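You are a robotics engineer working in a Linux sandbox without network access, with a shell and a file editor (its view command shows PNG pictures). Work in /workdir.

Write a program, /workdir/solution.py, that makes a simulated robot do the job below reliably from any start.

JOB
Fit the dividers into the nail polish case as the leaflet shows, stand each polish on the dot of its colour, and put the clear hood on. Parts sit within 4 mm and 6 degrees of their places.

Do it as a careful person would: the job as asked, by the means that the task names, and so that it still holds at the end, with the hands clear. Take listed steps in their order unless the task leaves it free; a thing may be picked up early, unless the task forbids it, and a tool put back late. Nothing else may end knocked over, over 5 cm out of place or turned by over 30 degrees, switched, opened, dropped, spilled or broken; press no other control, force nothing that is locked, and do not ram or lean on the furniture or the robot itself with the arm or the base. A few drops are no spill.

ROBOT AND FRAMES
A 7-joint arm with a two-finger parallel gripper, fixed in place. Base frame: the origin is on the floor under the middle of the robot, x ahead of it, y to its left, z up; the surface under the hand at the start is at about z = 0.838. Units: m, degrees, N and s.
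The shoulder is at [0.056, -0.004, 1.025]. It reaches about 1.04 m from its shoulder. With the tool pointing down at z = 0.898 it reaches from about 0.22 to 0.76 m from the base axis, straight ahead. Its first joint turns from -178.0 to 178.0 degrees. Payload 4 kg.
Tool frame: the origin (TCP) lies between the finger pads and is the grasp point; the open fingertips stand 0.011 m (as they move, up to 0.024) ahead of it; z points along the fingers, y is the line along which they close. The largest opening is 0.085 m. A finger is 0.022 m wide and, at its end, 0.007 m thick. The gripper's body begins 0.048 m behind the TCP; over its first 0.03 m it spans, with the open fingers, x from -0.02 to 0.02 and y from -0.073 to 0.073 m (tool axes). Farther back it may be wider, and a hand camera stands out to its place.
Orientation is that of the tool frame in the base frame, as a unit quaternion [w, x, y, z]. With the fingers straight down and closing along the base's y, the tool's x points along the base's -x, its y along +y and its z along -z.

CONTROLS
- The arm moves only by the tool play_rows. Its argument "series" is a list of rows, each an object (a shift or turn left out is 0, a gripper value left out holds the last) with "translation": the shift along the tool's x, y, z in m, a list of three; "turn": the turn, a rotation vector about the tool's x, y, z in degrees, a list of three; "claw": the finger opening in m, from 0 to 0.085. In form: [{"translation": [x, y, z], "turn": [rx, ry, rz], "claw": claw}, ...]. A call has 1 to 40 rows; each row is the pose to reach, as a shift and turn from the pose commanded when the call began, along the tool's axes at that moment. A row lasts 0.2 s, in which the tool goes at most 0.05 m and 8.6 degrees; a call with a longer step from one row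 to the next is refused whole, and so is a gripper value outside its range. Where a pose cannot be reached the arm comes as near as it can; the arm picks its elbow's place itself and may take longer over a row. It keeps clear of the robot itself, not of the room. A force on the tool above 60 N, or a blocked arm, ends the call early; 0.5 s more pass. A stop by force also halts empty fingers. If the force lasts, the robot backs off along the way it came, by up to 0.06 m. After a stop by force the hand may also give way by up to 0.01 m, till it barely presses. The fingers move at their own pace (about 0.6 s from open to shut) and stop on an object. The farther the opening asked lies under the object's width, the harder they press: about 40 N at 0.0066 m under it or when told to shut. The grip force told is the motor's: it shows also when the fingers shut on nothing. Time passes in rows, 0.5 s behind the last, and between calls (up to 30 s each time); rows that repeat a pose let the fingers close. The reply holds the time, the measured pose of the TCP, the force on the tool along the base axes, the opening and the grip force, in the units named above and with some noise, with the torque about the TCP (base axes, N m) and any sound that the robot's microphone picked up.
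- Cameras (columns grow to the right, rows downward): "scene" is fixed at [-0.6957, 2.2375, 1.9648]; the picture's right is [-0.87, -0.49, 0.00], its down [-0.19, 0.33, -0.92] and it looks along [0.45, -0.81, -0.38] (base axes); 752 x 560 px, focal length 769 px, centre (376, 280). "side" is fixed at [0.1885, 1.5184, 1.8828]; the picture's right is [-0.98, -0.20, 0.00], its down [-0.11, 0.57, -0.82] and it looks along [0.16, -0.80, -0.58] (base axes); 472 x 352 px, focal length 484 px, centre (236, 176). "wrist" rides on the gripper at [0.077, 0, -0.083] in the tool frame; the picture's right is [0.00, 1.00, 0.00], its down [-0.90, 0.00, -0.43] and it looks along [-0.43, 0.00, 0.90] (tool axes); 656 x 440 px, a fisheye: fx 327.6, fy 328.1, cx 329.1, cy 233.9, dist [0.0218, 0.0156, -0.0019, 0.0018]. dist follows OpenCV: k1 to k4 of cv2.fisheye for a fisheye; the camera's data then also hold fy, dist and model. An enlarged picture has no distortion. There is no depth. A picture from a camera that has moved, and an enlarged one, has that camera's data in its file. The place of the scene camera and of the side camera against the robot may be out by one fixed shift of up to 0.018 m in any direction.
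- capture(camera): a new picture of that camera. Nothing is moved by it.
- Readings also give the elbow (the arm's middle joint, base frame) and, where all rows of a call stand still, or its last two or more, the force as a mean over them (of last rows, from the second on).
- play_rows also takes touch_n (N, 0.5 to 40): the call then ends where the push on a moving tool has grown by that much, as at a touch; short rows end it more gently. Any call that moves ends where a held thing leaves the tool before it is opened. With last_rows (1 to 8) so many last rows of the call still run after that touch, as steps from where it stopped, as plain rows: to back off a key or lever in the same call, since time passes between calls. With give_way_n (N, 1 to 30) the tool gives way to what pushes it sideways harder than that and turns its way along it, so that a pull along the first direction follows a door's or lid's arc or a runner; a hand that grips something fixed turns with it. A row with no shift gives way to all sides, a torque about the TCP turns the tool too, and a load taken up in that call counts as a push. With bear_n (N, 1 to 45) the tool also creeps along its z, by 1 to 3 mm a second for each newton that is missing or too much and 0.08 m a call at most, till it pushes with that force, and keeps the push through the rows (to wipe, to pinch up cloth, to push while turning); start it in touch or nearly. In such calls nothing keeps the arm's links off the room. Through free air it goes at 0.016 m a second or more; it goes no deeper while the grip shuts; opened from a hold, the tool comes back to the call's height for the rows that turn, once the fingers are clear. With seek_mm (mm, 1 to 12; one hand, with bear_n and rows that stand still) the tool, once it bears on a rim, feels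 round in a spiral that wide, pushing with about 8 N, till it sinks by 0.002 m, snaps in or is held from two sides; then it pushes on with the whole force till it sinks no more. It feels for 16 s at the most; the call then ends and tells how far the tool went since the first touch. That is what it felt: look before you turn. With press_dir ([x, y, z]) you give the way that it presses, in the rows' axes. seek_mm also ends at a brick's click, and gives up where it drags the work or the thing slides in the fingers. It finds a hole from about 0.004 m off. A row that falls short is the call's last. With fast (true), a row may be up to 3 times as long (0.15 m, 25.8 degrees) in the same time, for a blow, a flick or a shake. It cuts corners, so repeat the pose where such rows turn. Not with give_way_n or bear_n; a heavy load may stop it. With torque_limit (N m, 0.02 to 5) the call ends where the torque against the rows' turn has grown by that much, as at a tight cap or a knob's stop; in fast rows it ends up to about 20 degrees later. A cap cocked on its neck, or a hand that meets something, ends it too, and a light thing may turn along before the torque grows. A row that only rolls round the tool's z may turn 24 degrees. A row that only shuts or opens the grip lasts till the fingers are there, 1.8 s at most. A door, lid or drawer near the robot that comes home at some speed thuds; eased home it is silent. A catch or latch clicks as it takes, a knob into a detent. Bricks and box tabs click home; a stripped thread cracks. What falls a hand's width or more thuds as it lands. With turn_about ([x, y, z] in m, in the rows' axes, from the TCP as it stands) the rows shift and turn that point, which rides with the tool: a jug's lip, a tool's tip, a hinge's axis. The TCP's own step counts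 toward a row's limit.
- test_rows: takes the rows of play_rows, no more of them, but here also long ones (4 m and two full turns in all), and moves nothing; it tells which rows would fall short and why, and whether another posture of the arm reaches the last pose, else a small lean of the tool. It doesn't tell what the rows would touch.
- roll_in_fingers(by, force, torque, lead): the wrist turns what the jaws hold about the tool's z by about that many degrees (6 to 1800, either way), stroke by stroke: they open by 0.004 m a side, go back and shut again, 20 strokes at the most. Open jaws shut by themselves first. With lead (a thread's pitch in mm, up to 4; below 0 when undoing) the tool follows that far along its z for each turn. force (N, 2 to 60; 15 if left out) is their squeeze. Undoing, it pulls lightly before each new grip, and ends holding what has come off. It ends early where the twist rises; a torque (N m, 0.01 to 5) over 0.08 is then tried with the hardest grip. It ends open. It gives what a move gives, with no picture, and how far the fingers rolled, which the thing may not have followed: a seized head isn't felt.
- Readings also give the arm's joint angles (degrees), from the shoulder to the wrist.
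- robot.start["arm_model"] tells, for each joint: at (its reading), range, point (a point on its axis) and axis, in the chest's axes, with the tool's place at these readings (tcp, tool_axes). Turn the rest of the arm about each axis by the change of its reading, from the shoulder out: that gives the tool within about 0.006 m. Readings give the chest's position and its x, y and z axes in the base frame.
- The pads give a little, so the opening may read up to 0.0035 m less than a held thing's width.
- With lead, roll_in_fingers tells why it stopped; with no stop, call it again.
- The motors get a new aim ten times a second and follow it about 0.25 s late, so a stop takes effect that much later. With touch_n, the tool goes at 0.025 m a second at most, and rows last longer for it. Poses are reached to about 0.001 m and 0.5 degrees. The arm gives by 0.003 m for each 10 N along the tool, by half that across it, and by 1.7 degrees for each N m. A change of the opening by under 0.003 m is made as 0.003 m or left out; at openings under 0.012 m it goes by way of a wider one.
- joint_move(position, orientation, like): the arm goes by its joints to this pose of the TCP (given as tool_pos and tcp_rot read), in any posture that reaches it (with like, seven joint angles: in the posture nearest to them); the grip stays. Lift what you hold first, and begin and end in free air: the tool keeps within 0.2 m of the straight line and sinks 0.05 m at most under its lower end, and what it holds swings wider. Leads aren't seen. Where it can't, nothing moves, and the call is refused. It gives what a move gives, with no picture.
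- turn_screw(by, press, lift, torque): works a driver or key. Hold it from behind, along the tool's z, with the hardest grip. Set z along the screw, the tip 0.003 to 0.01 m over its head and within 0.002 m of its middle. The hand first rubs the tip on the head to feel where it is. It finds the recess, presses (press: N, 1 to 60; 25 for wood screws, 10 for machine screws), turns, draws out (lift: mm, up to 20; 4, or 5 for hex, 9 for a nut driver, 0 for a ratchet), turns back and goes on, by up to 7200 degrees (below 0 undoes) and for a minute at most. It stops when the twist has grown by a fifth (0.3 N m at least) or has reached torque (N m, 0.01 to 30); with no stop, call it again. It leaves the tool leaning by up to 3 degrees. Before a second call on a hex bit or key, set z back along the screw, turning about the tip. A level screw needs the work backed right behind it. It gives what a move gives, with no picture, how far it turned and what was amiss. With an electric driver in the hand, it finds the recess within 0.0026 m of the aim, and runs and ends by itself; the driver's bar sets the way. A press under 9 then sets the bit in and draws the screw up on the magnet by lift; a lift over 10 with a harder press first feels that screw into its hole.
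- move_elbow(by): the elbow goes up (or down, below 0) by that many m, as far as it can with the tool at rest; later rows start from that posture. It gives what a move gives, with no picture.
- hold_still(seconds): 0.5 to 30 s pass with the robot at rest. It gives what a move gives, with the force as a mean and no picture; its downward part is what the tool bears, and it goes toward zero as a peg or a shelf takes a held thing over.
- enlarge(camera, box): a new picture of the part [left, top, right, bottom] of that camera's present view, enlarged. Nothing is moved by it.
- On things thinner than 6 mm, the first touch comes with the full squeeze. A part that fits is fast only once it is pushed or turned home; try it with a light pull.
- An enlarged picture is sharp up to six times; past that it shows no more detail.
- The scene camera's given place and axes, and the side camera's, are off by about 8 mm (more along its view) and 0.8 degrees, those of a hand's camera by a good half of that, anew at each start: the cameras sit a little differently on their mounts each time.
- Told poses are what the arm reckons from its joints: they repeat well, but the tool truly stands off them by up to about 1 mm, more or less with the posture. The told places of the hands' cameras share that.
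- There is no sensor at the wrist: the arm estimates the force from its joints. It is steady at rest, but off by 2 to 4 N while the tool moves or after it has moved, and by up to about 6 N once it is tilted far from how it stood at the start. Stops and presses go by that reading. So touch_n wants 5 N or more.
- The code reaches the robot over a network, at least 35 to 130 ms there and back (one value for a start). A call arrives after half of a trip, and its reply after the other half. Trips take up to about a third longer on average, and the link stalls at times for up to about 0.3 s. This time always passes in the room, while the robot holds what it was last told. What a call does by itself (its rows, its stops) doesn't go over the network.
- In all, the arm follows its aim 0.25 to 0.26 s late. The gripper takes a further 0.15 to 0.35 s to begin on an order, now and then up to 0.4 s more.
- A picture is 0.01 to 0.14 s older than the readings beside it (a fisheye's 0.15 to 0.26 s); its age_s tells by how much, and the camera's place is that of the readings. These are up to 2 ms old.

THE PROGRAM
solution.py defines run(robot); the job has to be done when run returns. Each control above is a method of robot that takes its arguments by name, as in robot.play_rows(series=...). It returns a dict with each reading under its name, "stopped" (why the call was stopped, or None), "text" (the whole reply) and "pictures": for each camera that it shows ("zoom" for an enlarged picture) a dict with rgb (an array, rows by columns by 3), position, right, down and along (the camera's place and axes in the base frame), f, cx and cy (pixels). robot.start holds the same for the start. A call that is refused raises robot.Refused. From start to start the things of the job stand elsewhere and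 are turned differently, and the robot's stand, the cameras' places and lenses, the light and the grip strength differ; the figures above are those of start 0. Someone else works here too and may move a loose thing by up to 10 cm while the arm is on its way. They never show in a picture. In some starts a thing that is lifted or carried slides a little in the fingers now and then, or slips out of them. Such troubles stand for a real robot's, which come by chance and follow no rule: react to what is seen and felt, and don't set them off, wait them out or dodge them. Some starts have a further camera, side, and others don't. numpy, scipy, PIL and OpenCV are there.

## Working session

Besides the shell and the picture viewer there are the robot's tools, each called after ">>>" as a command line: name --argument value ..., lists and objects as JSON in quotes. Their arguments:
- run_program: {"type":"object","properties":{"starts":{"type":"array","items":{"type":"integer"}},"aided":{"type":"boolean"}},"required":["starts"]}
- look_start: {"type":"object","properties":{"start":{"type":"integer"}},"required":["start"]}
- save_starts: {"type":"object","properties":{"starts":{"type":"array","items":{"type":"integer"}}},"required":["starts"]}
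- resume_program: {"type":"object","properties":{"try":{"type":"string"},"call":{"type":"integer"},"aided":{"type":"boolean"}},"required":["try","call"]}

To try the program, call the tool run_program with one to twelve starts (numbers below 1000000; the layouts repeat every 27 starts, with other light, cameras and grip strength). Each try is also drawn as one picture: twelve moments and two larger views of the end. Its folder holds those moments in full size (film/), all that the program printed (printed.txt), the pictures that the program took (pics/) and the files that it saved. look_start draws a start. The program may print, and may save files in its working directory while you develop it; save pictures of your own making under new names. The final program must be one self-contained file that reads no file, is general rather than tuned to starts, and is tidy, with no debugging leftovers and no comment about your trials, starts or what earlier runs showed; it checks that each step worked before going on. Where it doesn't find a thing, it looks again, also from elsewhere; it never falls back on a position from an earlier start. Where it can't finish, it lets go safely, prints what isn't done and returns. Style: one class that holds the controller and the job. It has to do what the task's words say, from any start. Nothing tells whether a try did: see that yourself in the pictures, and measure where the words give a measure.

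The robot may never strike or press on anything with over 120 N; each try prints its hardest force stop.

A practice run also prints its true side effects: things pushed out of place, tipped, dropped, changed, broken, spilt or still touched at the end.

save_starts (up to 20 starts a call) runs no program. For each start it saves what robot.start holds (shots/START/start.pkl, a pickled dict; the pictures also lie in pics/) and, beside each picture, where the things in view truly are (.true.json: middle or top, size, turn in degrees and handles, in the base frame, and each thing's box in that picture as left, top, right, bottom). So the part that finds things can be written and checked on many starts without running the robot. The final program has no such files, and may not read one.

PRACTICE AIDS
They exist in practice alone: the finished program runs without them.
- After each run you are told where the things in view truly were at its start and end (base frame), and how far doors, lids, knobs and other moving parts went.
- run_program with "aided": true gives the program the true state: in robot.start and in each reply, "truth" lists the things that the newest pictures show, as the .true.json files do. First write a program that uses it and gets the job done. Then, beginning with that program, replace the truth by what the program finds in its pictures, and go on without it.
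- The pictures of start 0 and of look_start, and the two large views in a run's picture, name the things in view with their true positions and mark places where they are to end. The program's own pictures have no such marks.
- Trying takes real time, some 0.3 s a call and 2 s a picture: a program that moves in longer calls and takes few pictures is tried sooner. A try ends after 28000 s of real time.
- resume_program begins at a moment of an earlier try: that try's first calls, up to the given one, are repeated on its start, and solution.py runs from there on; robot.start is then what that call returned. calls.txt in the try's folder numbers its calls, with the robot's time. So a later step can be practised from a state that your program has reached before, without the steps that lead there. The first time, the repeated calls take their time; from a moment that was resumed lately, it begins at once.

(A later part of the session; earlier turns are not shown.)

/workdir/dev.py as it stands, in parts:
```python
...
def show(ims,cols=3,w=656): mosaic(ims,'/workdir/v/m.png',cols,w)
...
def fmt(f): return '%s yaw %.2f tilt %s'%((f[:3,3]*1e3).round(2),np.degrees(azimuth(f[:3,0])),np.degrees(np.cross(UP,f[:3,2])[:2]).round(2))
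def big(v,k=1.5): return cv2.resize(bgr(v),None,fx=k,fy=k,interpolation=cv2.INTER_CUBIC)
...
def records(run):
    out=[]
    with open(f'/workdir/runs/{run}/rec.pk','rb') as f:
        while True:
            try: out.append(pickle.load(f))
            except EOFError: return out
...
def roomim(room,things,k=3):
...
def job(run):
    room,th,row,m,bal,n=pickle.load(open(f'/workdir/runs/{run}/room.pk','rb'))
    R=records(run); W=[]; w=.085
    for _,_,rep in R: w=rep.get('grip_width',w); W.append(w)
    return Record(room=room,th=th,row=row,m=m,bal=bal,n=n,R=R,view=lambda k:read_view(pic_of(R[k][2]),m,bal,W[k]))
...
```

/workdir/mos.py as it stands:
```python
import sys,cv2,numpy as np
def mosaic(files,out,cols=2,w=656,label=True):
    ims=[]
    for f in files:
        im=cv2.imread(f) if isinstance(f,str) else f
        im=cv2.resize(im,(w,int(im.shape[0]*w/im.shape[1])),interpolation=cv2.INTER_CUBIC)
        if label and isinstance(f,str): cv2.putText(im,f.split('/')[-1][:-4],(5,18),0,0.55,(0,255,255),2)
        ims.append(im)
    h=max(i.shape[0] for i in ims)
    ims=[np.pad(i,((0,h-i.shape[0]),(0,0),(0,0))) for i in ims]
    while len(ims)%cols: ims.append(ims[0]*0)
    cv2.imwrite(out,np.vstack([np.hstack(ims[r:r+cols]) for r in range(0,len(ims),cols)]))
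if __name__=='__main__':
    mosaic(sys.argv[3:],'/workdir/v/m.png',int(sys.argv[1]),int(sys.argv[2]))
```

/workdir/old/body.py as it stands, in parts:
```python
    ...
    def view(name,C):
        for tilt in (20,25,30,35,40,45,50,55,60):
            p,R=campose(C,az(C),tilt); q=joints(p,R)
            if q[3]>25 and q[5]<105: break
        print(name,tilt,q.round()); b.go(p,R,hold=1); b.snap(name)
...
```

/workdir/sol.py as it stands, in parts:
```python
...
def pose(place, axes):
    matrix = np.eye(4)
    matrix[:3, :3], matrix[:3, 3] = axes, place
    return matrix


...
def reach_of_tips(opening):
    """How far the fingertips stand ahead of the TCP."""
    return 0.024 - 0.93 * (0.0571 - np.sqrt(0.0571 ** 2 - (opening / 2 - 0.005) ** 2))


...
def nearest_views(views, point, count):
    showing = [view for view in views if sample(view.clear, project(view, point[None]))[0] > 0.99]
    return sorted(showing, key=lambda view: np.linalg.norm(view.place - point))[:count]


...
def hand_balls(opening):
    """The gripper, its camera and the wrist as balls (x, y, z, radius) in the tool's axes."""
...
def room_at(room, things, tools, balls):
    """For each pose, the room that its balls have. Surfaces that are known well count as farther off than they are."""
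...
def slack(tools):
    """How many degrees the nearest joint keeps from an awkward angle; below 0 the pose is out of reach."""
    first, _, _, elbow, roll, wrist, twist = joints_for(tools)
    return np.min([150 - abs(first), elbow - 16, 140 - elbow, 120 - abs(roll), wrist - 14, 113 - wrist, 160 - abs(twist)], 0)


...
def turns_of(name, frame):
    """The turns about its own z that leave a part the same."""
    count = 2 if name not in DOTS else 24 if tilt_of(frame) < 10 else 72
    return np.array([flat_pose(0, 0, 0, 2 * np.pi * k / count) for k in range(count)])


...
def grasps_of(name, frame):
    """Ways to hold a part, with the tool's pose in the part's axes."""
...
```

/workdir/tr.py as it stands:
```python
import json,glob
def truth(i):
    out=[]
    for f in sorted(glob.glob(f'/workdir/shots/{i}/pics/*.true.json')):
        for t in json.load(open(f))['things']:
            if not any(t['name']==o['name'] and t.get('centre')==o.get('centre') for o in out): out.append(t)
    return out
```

View /workdir/v/m.png

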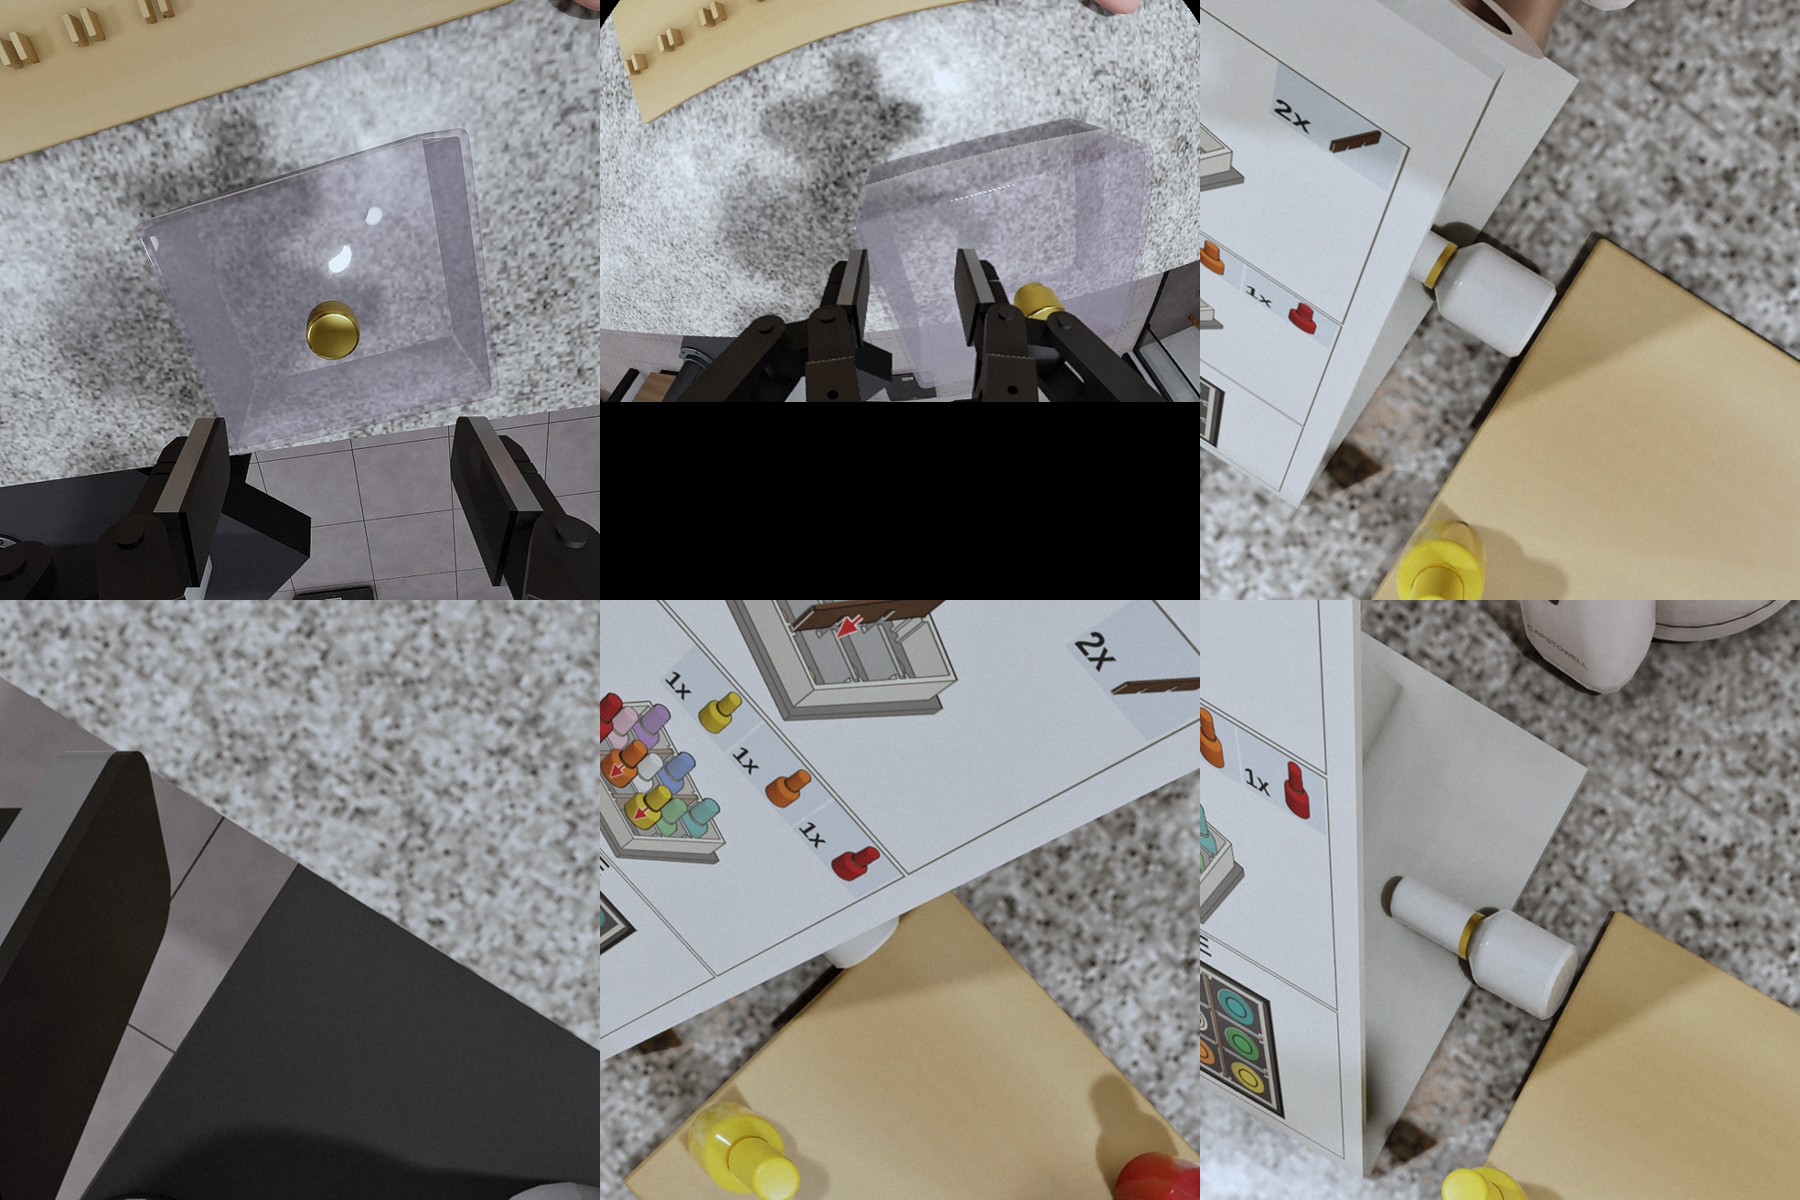

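```bash
cd /workdir; cat replay.py; grep -E "yellow|TROUBLE|LOST" runs/027_start177/log.txt | sed 's/array//g' | cut -c1-150 | head -14; grep -h "LOST" runs/02[0-7]*/log.txt | wc -l
```

```text
# replay.py build.py run N : runs a build against the recorded replies up to call N, saves the Fitter's state to v/state_RUN_N.pk
import sys,os,pickle,gc,tempfile,cv2,numpy as np
build,run,N=sys.argv[1],sys.argv[2],int(sys.argv[3])
R=[]
with open(f'/workdir/runs/{run}/rec.pk','rb') as f:
    while len(R)<=N: R.append(pickle.load(f))
def rep(k):
    r=dict(R[k][2])
    if r.get('pictures'): r['pictures']={n:{**p,'rgb':cv2.imdecode(p['rgb'],1)} for n,p in r['pictures'].items()}
    return r
class Done(BaseException): pass
class Fake:
    class Refused(Exception): pass
    k=0; start=rep(0)
    def __getattr__(s,name):
        def call(**kw):
            s.k+=1
            if s.k>N: raise Done
            if R[s.k][0]!=name:
                if name=='joint_move': s.k-=1; raise Fake.Refused
                print('diverged at',s.k,name,R[s.k][0]); raise Done
            return rep(s.k)
        return call
G={'__name__':'build'}; exec(open(build).read(),G); os.chdir(tempfile.mkdtemp())
try: G['run'](Fake())
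except Done:
    F=[o for o in gc.get_objects() if isinstance(o,G['Fitter'])][0]
    pickle.dump({k:v for k,v in vars(F).items() if k not in('robot',)},open(f'/workdir/v/state_{run}_{N}.pk','wb')); print('saved')
[59] candidate yellow 0.6889 [437.4 153.6 851.1] yaw 89.9 tilt [ -0.1 -57.3]
[265] PLAN yellow seat m20.1 e1.55 w16 lean 22>70 q7 -81>-11 [0.   0.   0.09]
[267] again yellow 0.728 0.7377 d[-0.8  0.  -0.2] r[-0.  -0.2  0. ] [437.6 152.8 852.7] yaw 90.1 tilt [  0.1 -57.3]
[273] LOST yellow [419.2 108.9 973.6] yaw -37.6 tilt [-6.5 21.9] stopped in row 9: the held thing left the tool; the commanded pose is now the measure
[273] TROUBLE the yellow part slipped out of the fingers 
[313] candidate yellow 0.7248 [486.2  93.  854.2] yaw -90.1 tilt [ 0.1 57.3]
[313] TROUBLE the hand has no room to take the yellow part 
[354] candidate yellow 0.6872 [486.2  93.1 853.8] yaw -90.3 tilt [ 0.3 57.3]
[354] TROUBLE the hand has no room to take the yellow part 
[394] candidate yellow 0.7231 [486.1  93.1 853.6] yaw -90.0 tilt [-0.  57.3]
[394] TROUBLE the hand has no room to take the yellow part 
[434] candidate yellow 0.6784 [486.3  93.2 853.6] yaw -90.8 tilt [ 0.8 57.3]
[434] TROUBLE the hand has no room to take the yellow part 
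95
```

```bash
cd /workdir && cat > t69.py <<'E'
from dev import *
J=job('027_start177'); th=J.th; room=J.room; f=th['yellow']; print(fmt(f),f[:3,2])
ims=[roomim(room,th,4)]
V=[J.view(k) for k in range(280,313) if J.R[k][0]=='capture']; v=nearest_views(V,f[:3,3],3)[1]; ims.append(big(v,1.4))
show(ims,2,900)
others={k:x for k,x in th.items() if k!='yellow'}
out=[]
for g in grasps_of('yellow',f):
    tools=f@turns_of('yellow',f)@g.tool
    for spare in (.014,.008):
      balls=hand_balls(g.width+spare)+[0,0,reach_of_tips(g.width)-reach_of_tips(g.width+spare),0]
      e=room_at(room,others,tools,balls)/.01; e2=room_at(None,others,tools,balls)/.01; s=slack(tools)/6
      own=room_at(None,{'yellow':f},tools,balls)
      k=np.argmax(np.minimum(e,s)); out.append((round(min(e[k],s[k]),2),round(e2[k],2),round(s[k],1),spare,g.width,round(g.cost,2),tools[k][:3,2].round(2),round(own[k],4)))
for sp in (.014,.008):
  for o in sorted([o for o in out if o[3]==sp],key=lambda o:-o[0])[:5]: print(o)
E
OMP_NUM_THREADS=1 python3 t69.py
```

```text
[486.33  93.24 852.7 ] yaw -90.83 tilt [ 0.83 57.29] [ 0.9998945  -0.01452512  0.        ]
(np.float64(-0.45), np.float64(-0.34), np.float64(0.7), 0.014, 0.016, -0.24, array([-0.  , -0.17, -0.98]), np.float64(0.0093))
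(np.float64(-0.45), np.float64(-0.34), np.float64(7.3), 0.014, 0.016, -0.24, array([-0.  , -0.17, -0.98]), np.float64(0.0093))
(np.float64(-0.74), np.float64(-0.6), np.float64(1.8), 0.014, 0.016, -0.24, array([ 0.26, -0.09, -0.96]), np.float64(0.0091))
(np.float64(-0.74), np.float64(-0.6), np.float64(3.0), 0.014, 0.016, -0.24, array([ 0.26, -0.09, -0.96]), np.float64(0.0091))
(np.float64(-0.8), np.float64(-0.8), np.float64(0.8), 0.014, 0.016, -0.24, array([ 0.17, -0.09, -0.98]), np.float64(0.0091))
(np.float64(0.05), np.float64(0.05), np.float64(0.3), 0.008, 0.016, -0.24, array([-0.09, -0.17, -0.98]), np.float64(0.0041))
(np.float64(0.05), np.float64(0.05), np.float64(8.0), 0.008, 0.016, -0.24, array([-0.09, -0.17, -0.98]), np.float64(0.0041))
(np.float64(-0.0), np.float64(-0.0), np.float64(0.4), 0.008, 0.016, -0.24, array([-0.26, -0.25, -0.93]), np.float64(0.004))
(np.float64(-0.0), np.float64(-0.0), np.float64(5.1), 0.008, 0.016, -0.24, array([-0.26, -0.25, -0.93]), np.float64(0.004))
(np.float64(-0.06), np.float64(0.06), np.float64(0.8), 0.008, 0.016, -0.24, array([-0.35, -0.32, -0.88]), np.float64(0.004))
```

View /workdir/v/m.png

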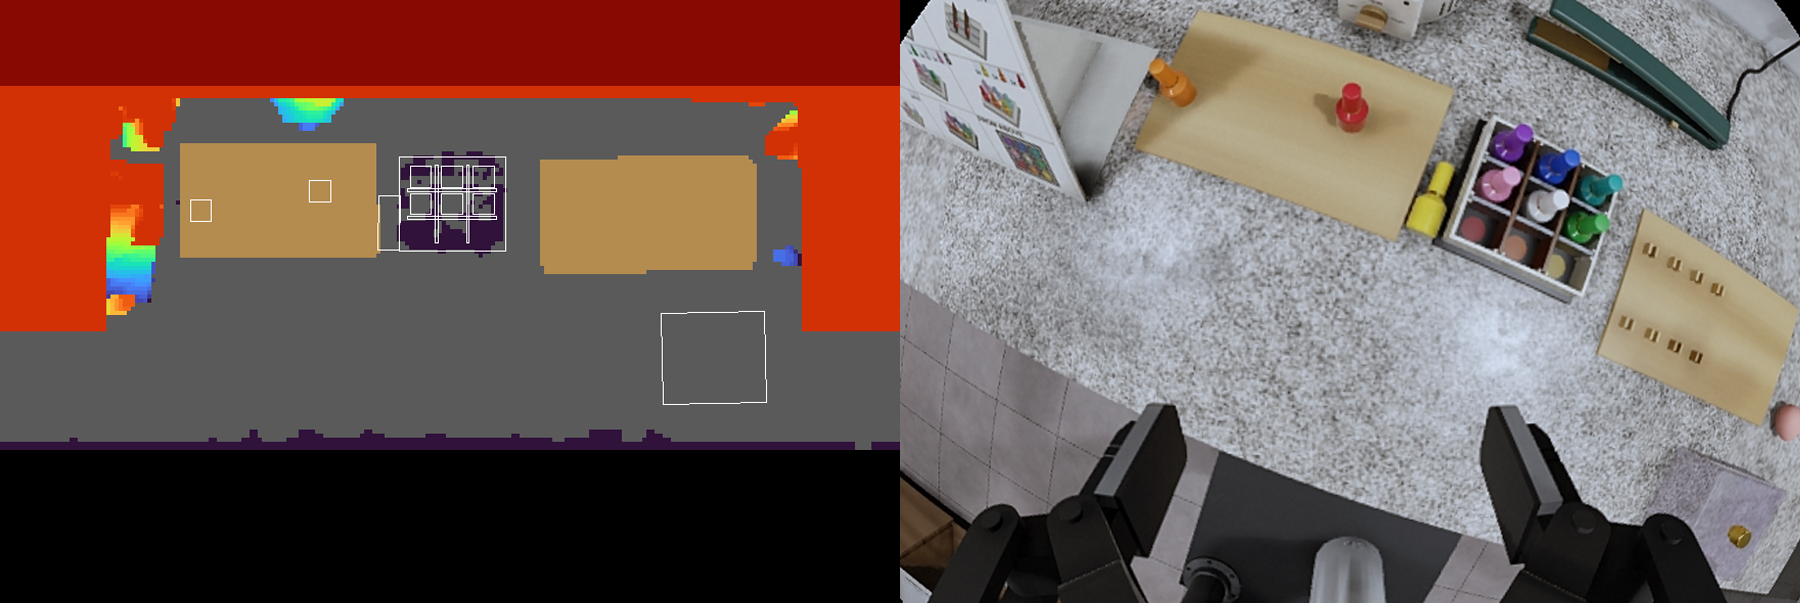

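```bash
cd /workdir && cat > t70.py <<'E'
from dev import *
import re
def tool_of(rep):
    w,x,y,z=rep['tcp_rot']; return pose(rep['tool_pos'],Rotation.from_quat([x,y,z,w]).as_matrix())
n=0
for path in sorted(glob.glob('runs/0[12][0-9]_*/log.txt')):
    run=path.split('/')[1]
    if int(run[:3])<16: continue
    L=open(path).read().splitlines(); ls=[l for l in L if 'LOST' in l and 'left the tool' in l]
    fused=[int(l[1:].split(']')[0]) for l in L if 'FUSE' in l]
    n+=1
    if not ls: continue
    R=records(run)
    for l in ls:
        k=int(l[1:].split(']')[0]); name=l.split('LOST ')[1].split(' [')[0]
        if any(0<=k-f<8 for f in fused): continue
        g=max(j for j in range(k) if R[j][2].get('grip_force',99)<3)+1
        tr=lambda j:[t for t in R[j][2].get('truth',[]) if name.split()[0] in t['name']]
        p=R[k][2]['tool_pos']; q=R[g][2]['tool_pos']
        later=[t for j in range(k+1,min(k+30,len(R))) for t in tr(j)]
        e=min(later[-2:],key=lambda t:np.linalg.norm(np.array(t['centre'])-p)) if later else None
        print(run[:3],run[9:],name,'call+%d t+%.1f'%(k-g,R[k][2]['t']-R[g][2]['t']),'lift %.0f away %.0f'%((p[2]-q[2])*1e3,np.hypot(p[0]-q[0],p[1]-q[1])*1e3),'-> rolled %.0f z %.3f tilt %s'%(np.hypot(e['centre'][0]-p[0],e['centre'][1]-p[1])*1e3,e['centre'][2],e.get('tilt')) if e else '',flush=True)
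print(n)
E
python3 t70.py
```

```text
017 39 hood call+2 t+2.3 lift 27 away 0 -> rolled 1 z 0.890 tilt 0
018 58 teal call+2 t+3.2 lift 91 away 1 -> rolled 2 z 0.882 tilt 0
018 69 brown 2 call+3 t+5.8 lift 79 away 242 -> rolled 9 z 0.867 tilt 0
018 73 hood call+1 t+2.0 lift 20 away 1 -> rolled 2 z 0.898 tilt 0
018 77 hood call+3 t+5.8 lift 120 away 122 -> rolled 56 z 0.890 tilt 0
019 82 brown 1 call+2 t+3.3 lift 76 away 1 -> rolled 1 z 0.863 tilt 0
019 83 hood call+3 t+5.9 lift 83 away 221 -> rolled 45 z 0.890 tilt 0
020 105 grey 1 call+2 t+3.2 lift 76 away 0 -> rolled 1 z 0.863 tilt 0
020 105 hood call+1 t+1.9 lift 20 away 1 -> rolled 4 z 0.890 tilt 0
021 108 grey 2 call+3 t+7.1 lift 80 away 173 -> rolled 19 z 0.871 tilt 88
021 118 blue call+2 t+3.1 lift 83 away 1 -> rolled 12 z 0.861 tilt 91
025 146 teal call+2 t+4.1 lift 87 away 79 -> rolled 155 z 0.886 tilt 0
025 147 green call+1 t+2.8 lift 25 away 1 -> rolled 2 z 0.882 tilt 0
025 156 teal call+3 t+7.9 lift 120 away 185 -> rolled 120 z 0.887 tilt 4
026 168 hood call+2 t+3.0 lift 70 away 0 -> rolled 11 z 0.895 tilt 4
026 171 grey 2 call+3 t+5.5 lift 77 away 74 -> rolled 27 z 0.858 tilt 58
027 175 white call+2 t+3.1 lift 76 away 1 -> rolled 47 z 0.853 tilt 91
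027 177 yellow call+3 t+5.8 lift 103 away 66 -> rolled 104 z 0.853 tilt 91
78
```

```bash
cd /workdir && wc -l src/*.py && cat src/a_head.py
```

```text
   285 src/a_head.py
   255 src/b_fit.py
   289 src/c_find.py
   208 src/d_room.py
    63 src/e_arm.py
   213 src/e_plan.py
   641 src/f_robot.py
  1954 total
"""Assemble the nail polish case: dividers, nine polishes, hood."""
from collections import Counter
from contextlib import suppress
from itertools import product
from types import SimpleNamespace as Record

import cv2
import numpy as np
from scipy import ndimage
from scipy.optimize import least_squares
from scipy.spatial.transform import Rotation

# Measures in m. Heights of parts count from their own foot.
COUNTER = 0.838
BOARD = COUNTER + 0.008
FLOOR = COUNTER + 0.012
WALL = 0.034
BASE = np.array([0.078, 0.069])
RIM = np.array([0.0707, 0.0616])
PITCH = np.array([0.046, 0.040])
DOT = 0.012
PLATE, BEVEL = 0.004, 0.001
LENGTH = {'grey': 0.1312, 'brown': 0.1132}
SLOT = {'grey': 0.023, 'brown': 0.020}
HOOD = np.array([0.0755, 0.0665, 0.0787])
KNOB, KNOB_TOP = 0.012, 0.104
BODY = np.array([[0.0, 0.014], [0.001, 0.0149], [0.029, 0.0149], [0.031, 0.0136], [0.036, 0.008]])
CAP = np.array([[0.037, 0.0082], [0.0705, 0.0076], [0.072, 0.006]])

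# The leaflet's order, with each dot's place in the case's own axes.
DOTS = {'teal': (1, 1), 'blue': (0, 1), 'purple': (-1, 1),
        'green': (1, 0), 'white': (0, 0), 'pink': (-1, 0),
        'yellow': (1, -1), 'orange': (0, -1), 'red': (-1, -1)}
# A colour's range of hue, how softly that ends, and the saturations at which it is full and gone again.
PAINT = {'teal': (165, 192, 10, 0.33, 2), 'blue': (215, 240, 10, 0.40, 2), 'purple': (262, 292, 10, 0.40, 2),
         'green': (95, 145, 12, 0.36, 2), 'pink': (308, 343, 8, 0.18, 0.62), 'yellow': (51, 66, 4, 0.38, 2),
         'orange': (20, 34, 4, 0.52, 2), 'red': (348, 371, 7, 0.52, 2), 'wood': (37, 48, 4, 0.20, 0.8),
         'brown': (8, 30, 5, 0.30, 2), 'brass': (44, 58, 4, 0.48, 2)}

UP = np.array([0.0, 0.0, 1.0])
MIDDLE = WALL / 2 * UP
CAMERA = np.array([0.077, 0.0, -0.083])
CAMERA_AXES = np.array([[0.0, -0.9028, -0.43], [1.0, 0.0, 0.0], [0.0, -0.43, 0.9028]])
OPEN = 0.085
RECENT_LAYERS = {}


# ------------------------------------------------------------------ geometry

def unit(v):
    return v / np.maximum(np.linalg.norm(v, axis=-1, keepdims=True), 1e-12)


def ramp(x, low, high):
    return np.clip((x - low) / (high - low), 0.0, 1.0)


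def wrap(angle, period=2 * np.pi):
    return (angle + period / 2) % period - period / 2


def spin(vector):
    return cv2.Rodrigues(np.asarray(vector, float))[0]


def turn_of(axes):
    return Rotation.from_matrix(axes).as_rotvec()


def heading(angle):
    return np.array([np.cos(angle), np.sin(angle), 0.0])


def azimuth(v):
    return np.arctan2(v[1], v[0])


def level(point, z):
    return np.array([point[0], point[1], z])


def pose(place, axes):
    matrix = np.eye(4)
    matrix[:3, :3], matrix[:3, 3] = axes, place
    return matrix


def flat_pose(x, y, z, yaw):
    return pose([x, y, z], spin(yaw * UP))


def shifted(frame, shift):
    return pose(frame[:3, 3] + shift, frame[:3, :3])


def nudged(frame, change):
    """The frame shifted along, and turned about, its own axes."""
    return frame @ pose(change[:3], spin(change[3:6]))


def change_between(frame, other):
    change = np.linalg.inv(frame) @ other
    return np.concatenate([change[:3, 3], turn_of(change[:3, :3])])


def carry(frame, points):
    return points @ frame[:3, :3].T + frame[:3, 3]


def tilt_of(frame):
    return np.degrees(np.arccos(np.clip(frame[2, 2], -1, 1)))


def along(axis):
    """Axes whose z is the given direction."""
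    x = unit(np.cross(axis, UP)) if abs(axis[2]) < 0.9 else unit(np.cross([0.0, 1.0, 0.0], axis))
    return np.column_stack([x, np.cross(axis, x), axis])


def hand_axes(yaw, lean=0.0):
    """Fingers down, the tool's x along yaw, the fingers leaning that way by lean."""
    return spin(yaw * UP) @ np.diag([1.0, -1.0, -1.0]) @ spin([0.0, lean, 0.0])


def reach_of_tips(opening):
    """How far the fingertips stand ahead of the TCP."""
    return 0.024 - 0.93 * (0.0571 - np.sqrt(0.0571 ** 2 - (opening / 2 - 0.005) ** 2))


def corners(xs, ys, zs):
    return np.array([[x, y, z] for x in xs for y in ys for z in zs])


def finger_hulls(opening):
    """The fingers and their links as convex point sets in the tool's axes."""
    y, tip = opening / 2, reach_of_tips(opening)
    knee = 0.062 + 0.011 * opening / OPEN
    hulls = [np.vstack([corners((-0.011, 0.011), (y, y + 0.0075), (tip,)),
                        corners((-0.011, 0.011), (y, y + 0.013), (tip - 0.018, tip - 0.038))]),
             np.vstack([corners((-0.018, 0.018), (y, y + 0.029), (tip - 0.038,)),
                        corners((-0.02, 0.02), (0.004, knee), (-0.062, -0.078))])]
    return hulls + [hull * [1, -1, 1] for hull in hulls]


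# ------------------------------------------------------------------ pictures

def project(view, points):
    local = (points - view.place) @ view.axes
    x, y, z = local[..., 0], local[..., 1], local[..., 2]
    if view.dist is None:
        scale = 1 / np.maximum(z, 1e-3)
    else:
        radius = np.maximum(np.hypot(x, y), 1e-9)
        angle = np.arctan2(radius, z)
        scale = angle * np.polyval([*view.dist[::-1], 1.0], np.minimum(angle, 1.4) ** 2) / radius
    return np.stack([view.fx * x * scale + view.cx, view.fy * y * scale + view.cy], -1)


def sample(image, pixels):
    """The image's values at these pixels, 0 outside it."""
    flat = np.clip(pixels.reshape(-1, 2), -9, 9999).astype(np.float32)
    grid = np.vstack([flat, np.zeros((1024 - len(flat) % 1024, 2), np.float32)]).reshape(-1, 1024, 2)
    values = cv2.remap(np.asarray(image, np.float32), grid, None, cv2.INTER_LINEAR)
    return values.reshape(-1, *image.shape[2:])[:len(flat)].reshape(*pixels.shape[:-1], *image.shape[2:])


def blur(image, sigma):
    return cv2.GaussianBlur(image, (0, 0), sigma)


def aim(view, mount):
    """Set the view's place and axes from the told ones and the camera's error on its mount."""
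    true = nudged(view.told, mount)
    view.place, view.axes = true[:3, 3], true[:3, :3]
    view.tool = view.told @ np.linalg.inv(pose(CAMERA, CAMERA_AXES))


def read_view(picture, mount, balance, opening):
    left, _, right = np.linalg.svd(np.column_stack([picture[k] for k in ('right', 'down', 'along')]))
    fisheye = picture.get('model') == 'fisheye'
    view = Record(told=pose(picture['position'], left @ right), fx=picture['f'],
                  fy=picture.get('fy', picture['f']), cx=picture['cx'] - 0.3 * fisheye,
                  cy=picture['cy'] - 0.4 * fisheye, dist=np.array(picture['dist']) if fisheye else None,
                  rgb=picture['rgb'], balance=np.float32(balance), token=object(),
                  ground=np.zeros(picture['rgb'].shape[:2], bool))
    aim(view, mount)
    clear = np.ones(view.rgb.shape[:2], np.uint8)
    for hull in finger_hulls(opening) + [corners((-0.021, 0.021), (-0.043, 0.043), (-0.048, -0.078))]:
        dense = (hull[:, None, None] + np.linspace(0, 1, 5)[:, None] * (hull - hull[:, None])[:, :, None])
        pixels = np.clip(project(view, carry(view.tool, dense.reshape(-1, 3))), -2e4, 2e4)
        cv2.fillConvexPoly(clear, cv2.convexHull(pixels.round().astype(np.int32)), 0)
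    margin = 2 * int(0.012 * view.fx) + 1
    view.clear = cv2.erode(clear, np.ones((margin, margin), np.uint8))
    return view


def speckle(view):
    """Where an enlarged picture shows the counter's grain, whose edges run every way."""
    millimetre = np.clip(view.fx * 1e-3 * max(-view.axes[2, 2], 0.5) / (view.place[2] - COUNTER), 1.3, 12)
    smooth = blur(layer(view, 'edges')[..., 0], 0.5 * millimetre)
    slopes = np.stack([cv2.Sobel(smooth, -1, 1, 0), cv2.Sobel(smooth, -1, 0, 1)]) * millimetre / 8
    dx, dy = slopes / (np.hypot(*slopes) + 0.02)
    xx, xy, yy = (blur(square, 1.5 * millimetre) for square in (dx * dx, dx * dy, dy * dy))
    return ramp(blur(xx + yy - np.hypot(xx - yy, 2 * xy), millimetre), 0.06, 0.2)


def hsv_of(view):
    return cv2.split(cv2.cvtColor(blur(view.rgb * view.balance, 0.8), cv2.COLOR_RGB2HSV))


def log_of(view):
    return np.log(blur(view.rgb * view.balance, 0.7) + 0.1)


def draw_layer(view, name):
    if name == 'edges':
        red, green, blue = cv2.split(log_of(view))
        return cv2.merge([(red + green + blue) / 3, 2 * (red - green), 2 * (green - blue)])
    if name == 'tint':
        return np.clip(log_of(view) @ np.float32([2.5, -5, 2.5]), -0.45, 0.35)
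    if name == 'ground':
        return speckle(view) if view.dist is None else view.ground
    hue, saturation, value = hsv_of(view)
    if name == 'slate':
        bluish = ramp(blur(log_of(view) @ np.float32([-1, 0, 1]), 1.2), 0.05, 0.09)
        return layer(view, 'grey') * ramp(value, 0.4, 0.6) * (0.4 + 0.6 * bluish)
    if name == 'light':
        return np.log(value + 0.1)
    if name == 'dark':
        return ramp(value, 0.75, 0.4) * ramp(saturation, 0.45, 0.3)
    if name in ('white', 'grey'):
        return (ramp(saturation, 0.24, 0.14) * ramp(log_of(view) @ np.float32([0.5, 0.5, -1]), 0.16, 0.07)
                * (ramp(value, 0.4, 0.7) if name == 'white' else ramp(value, 1.35, 1.15)) * (1 - layer(view, 'ground')))
    low, high, soft, full, gone = PAINT[name]
    return (ramp(abs(wrap(hue - (low + high) / 2, 360)) - (high - low) / 2, soft, 0) * ramp(value, 0.05, 0.12)
            * ramp(saturation, 0.6 * full, full) * ramp(saturation, gone, gone - 0.12))


def layer(view, name):
    """A picture of how much each pixel looks like the named colour or kind of surface."""
    key = view.token, name
    image = RECENT_LAYERS.pop(key) if key in RECENT_LAYERS else np.asarray(draw_layer(view, name), np.float32)
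    RECENT_LAYERS[key] = image
    while sum(kept.nbytes for kept in RECENT_LAYERS.values()) > 55e6:
        del RECENT_LAYERS[next(iter(RECENT_LAYERS))]
    return image


def plan_grid(low, high, step):
    xs, ys = np.arange(low[0], high[0], step), np.arange(low[1], high[1], step)
    return np.stack([*np.meshgrid(xs, ys), np.zeros((len(ys), len(xs)))], -1).astype(np.float32)


def plan_map(views, name, grid, z):
    """A layer seen from above on the plane at z, as a mean over the views."""
    total, weight = np.zeros(grid.shape[:-1], np.float32), 0.3
    for view in views:
        pixels = project(view, grid + z * UP)
        clear = sample(view.clear, pixels)
        total, weight = total + clear * sample(layer(view, name), pixels), weight + clear
    return (total / weight).astype(np.float32)


def peaks(score, count, apart):
    rows, columns = np.nonzero(score == ndimage.maximum_filter(score, apart))
    order = np.argsort(-score[rows, columns])[:count]
    return list(zip(rows[order], columns[order]))


def scan(views, pattern, centre, reach, yaws, count, step=0.002):
    """The best (score, x, y, yaw) of a pattern of (layer, z, points, weight) near the centre."""
    half = int(max(np.linalg.norm(points, axis=1).max() for _, _, points, _ in pattern) / step) + 2
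    grid = plan_grid(centre[:2] - reach - half * step, centre[:2] + reach + half * step, step)
    maps = {key: blur(plan_map(views, key[0], grid, key[1]), 0.7) for key in {part[:2] for part in pattern}}
    rows, columns = grid.shape[0] - 2 * half, grid.shape[1] - 2 * half
    best, best_yaw = np.full((rows, columns), -9, np.float32), np.zeros((rows, columns))
    for yaw in yaws:
        score = np.zeros((rows, columns), np.float32)
        for name, z, points, weight in pattern:
            for i, j in np.round(points @ spin(yaw * UP)[:2, :2].T / step).astype(int) + half:
                score += maps[name, z][j:j + rows, i:i + columns] * np.float32(weight / len(points))
        best_yaw[score > best] = yaw
        best = np.maximum(best, score)
    return [(float(best[j, i]), *grid[j + half, i + half, :2].astype(float), best_yaw[j, i])
            for j, i in peaks(best, count, int(0.03 / step))]
```

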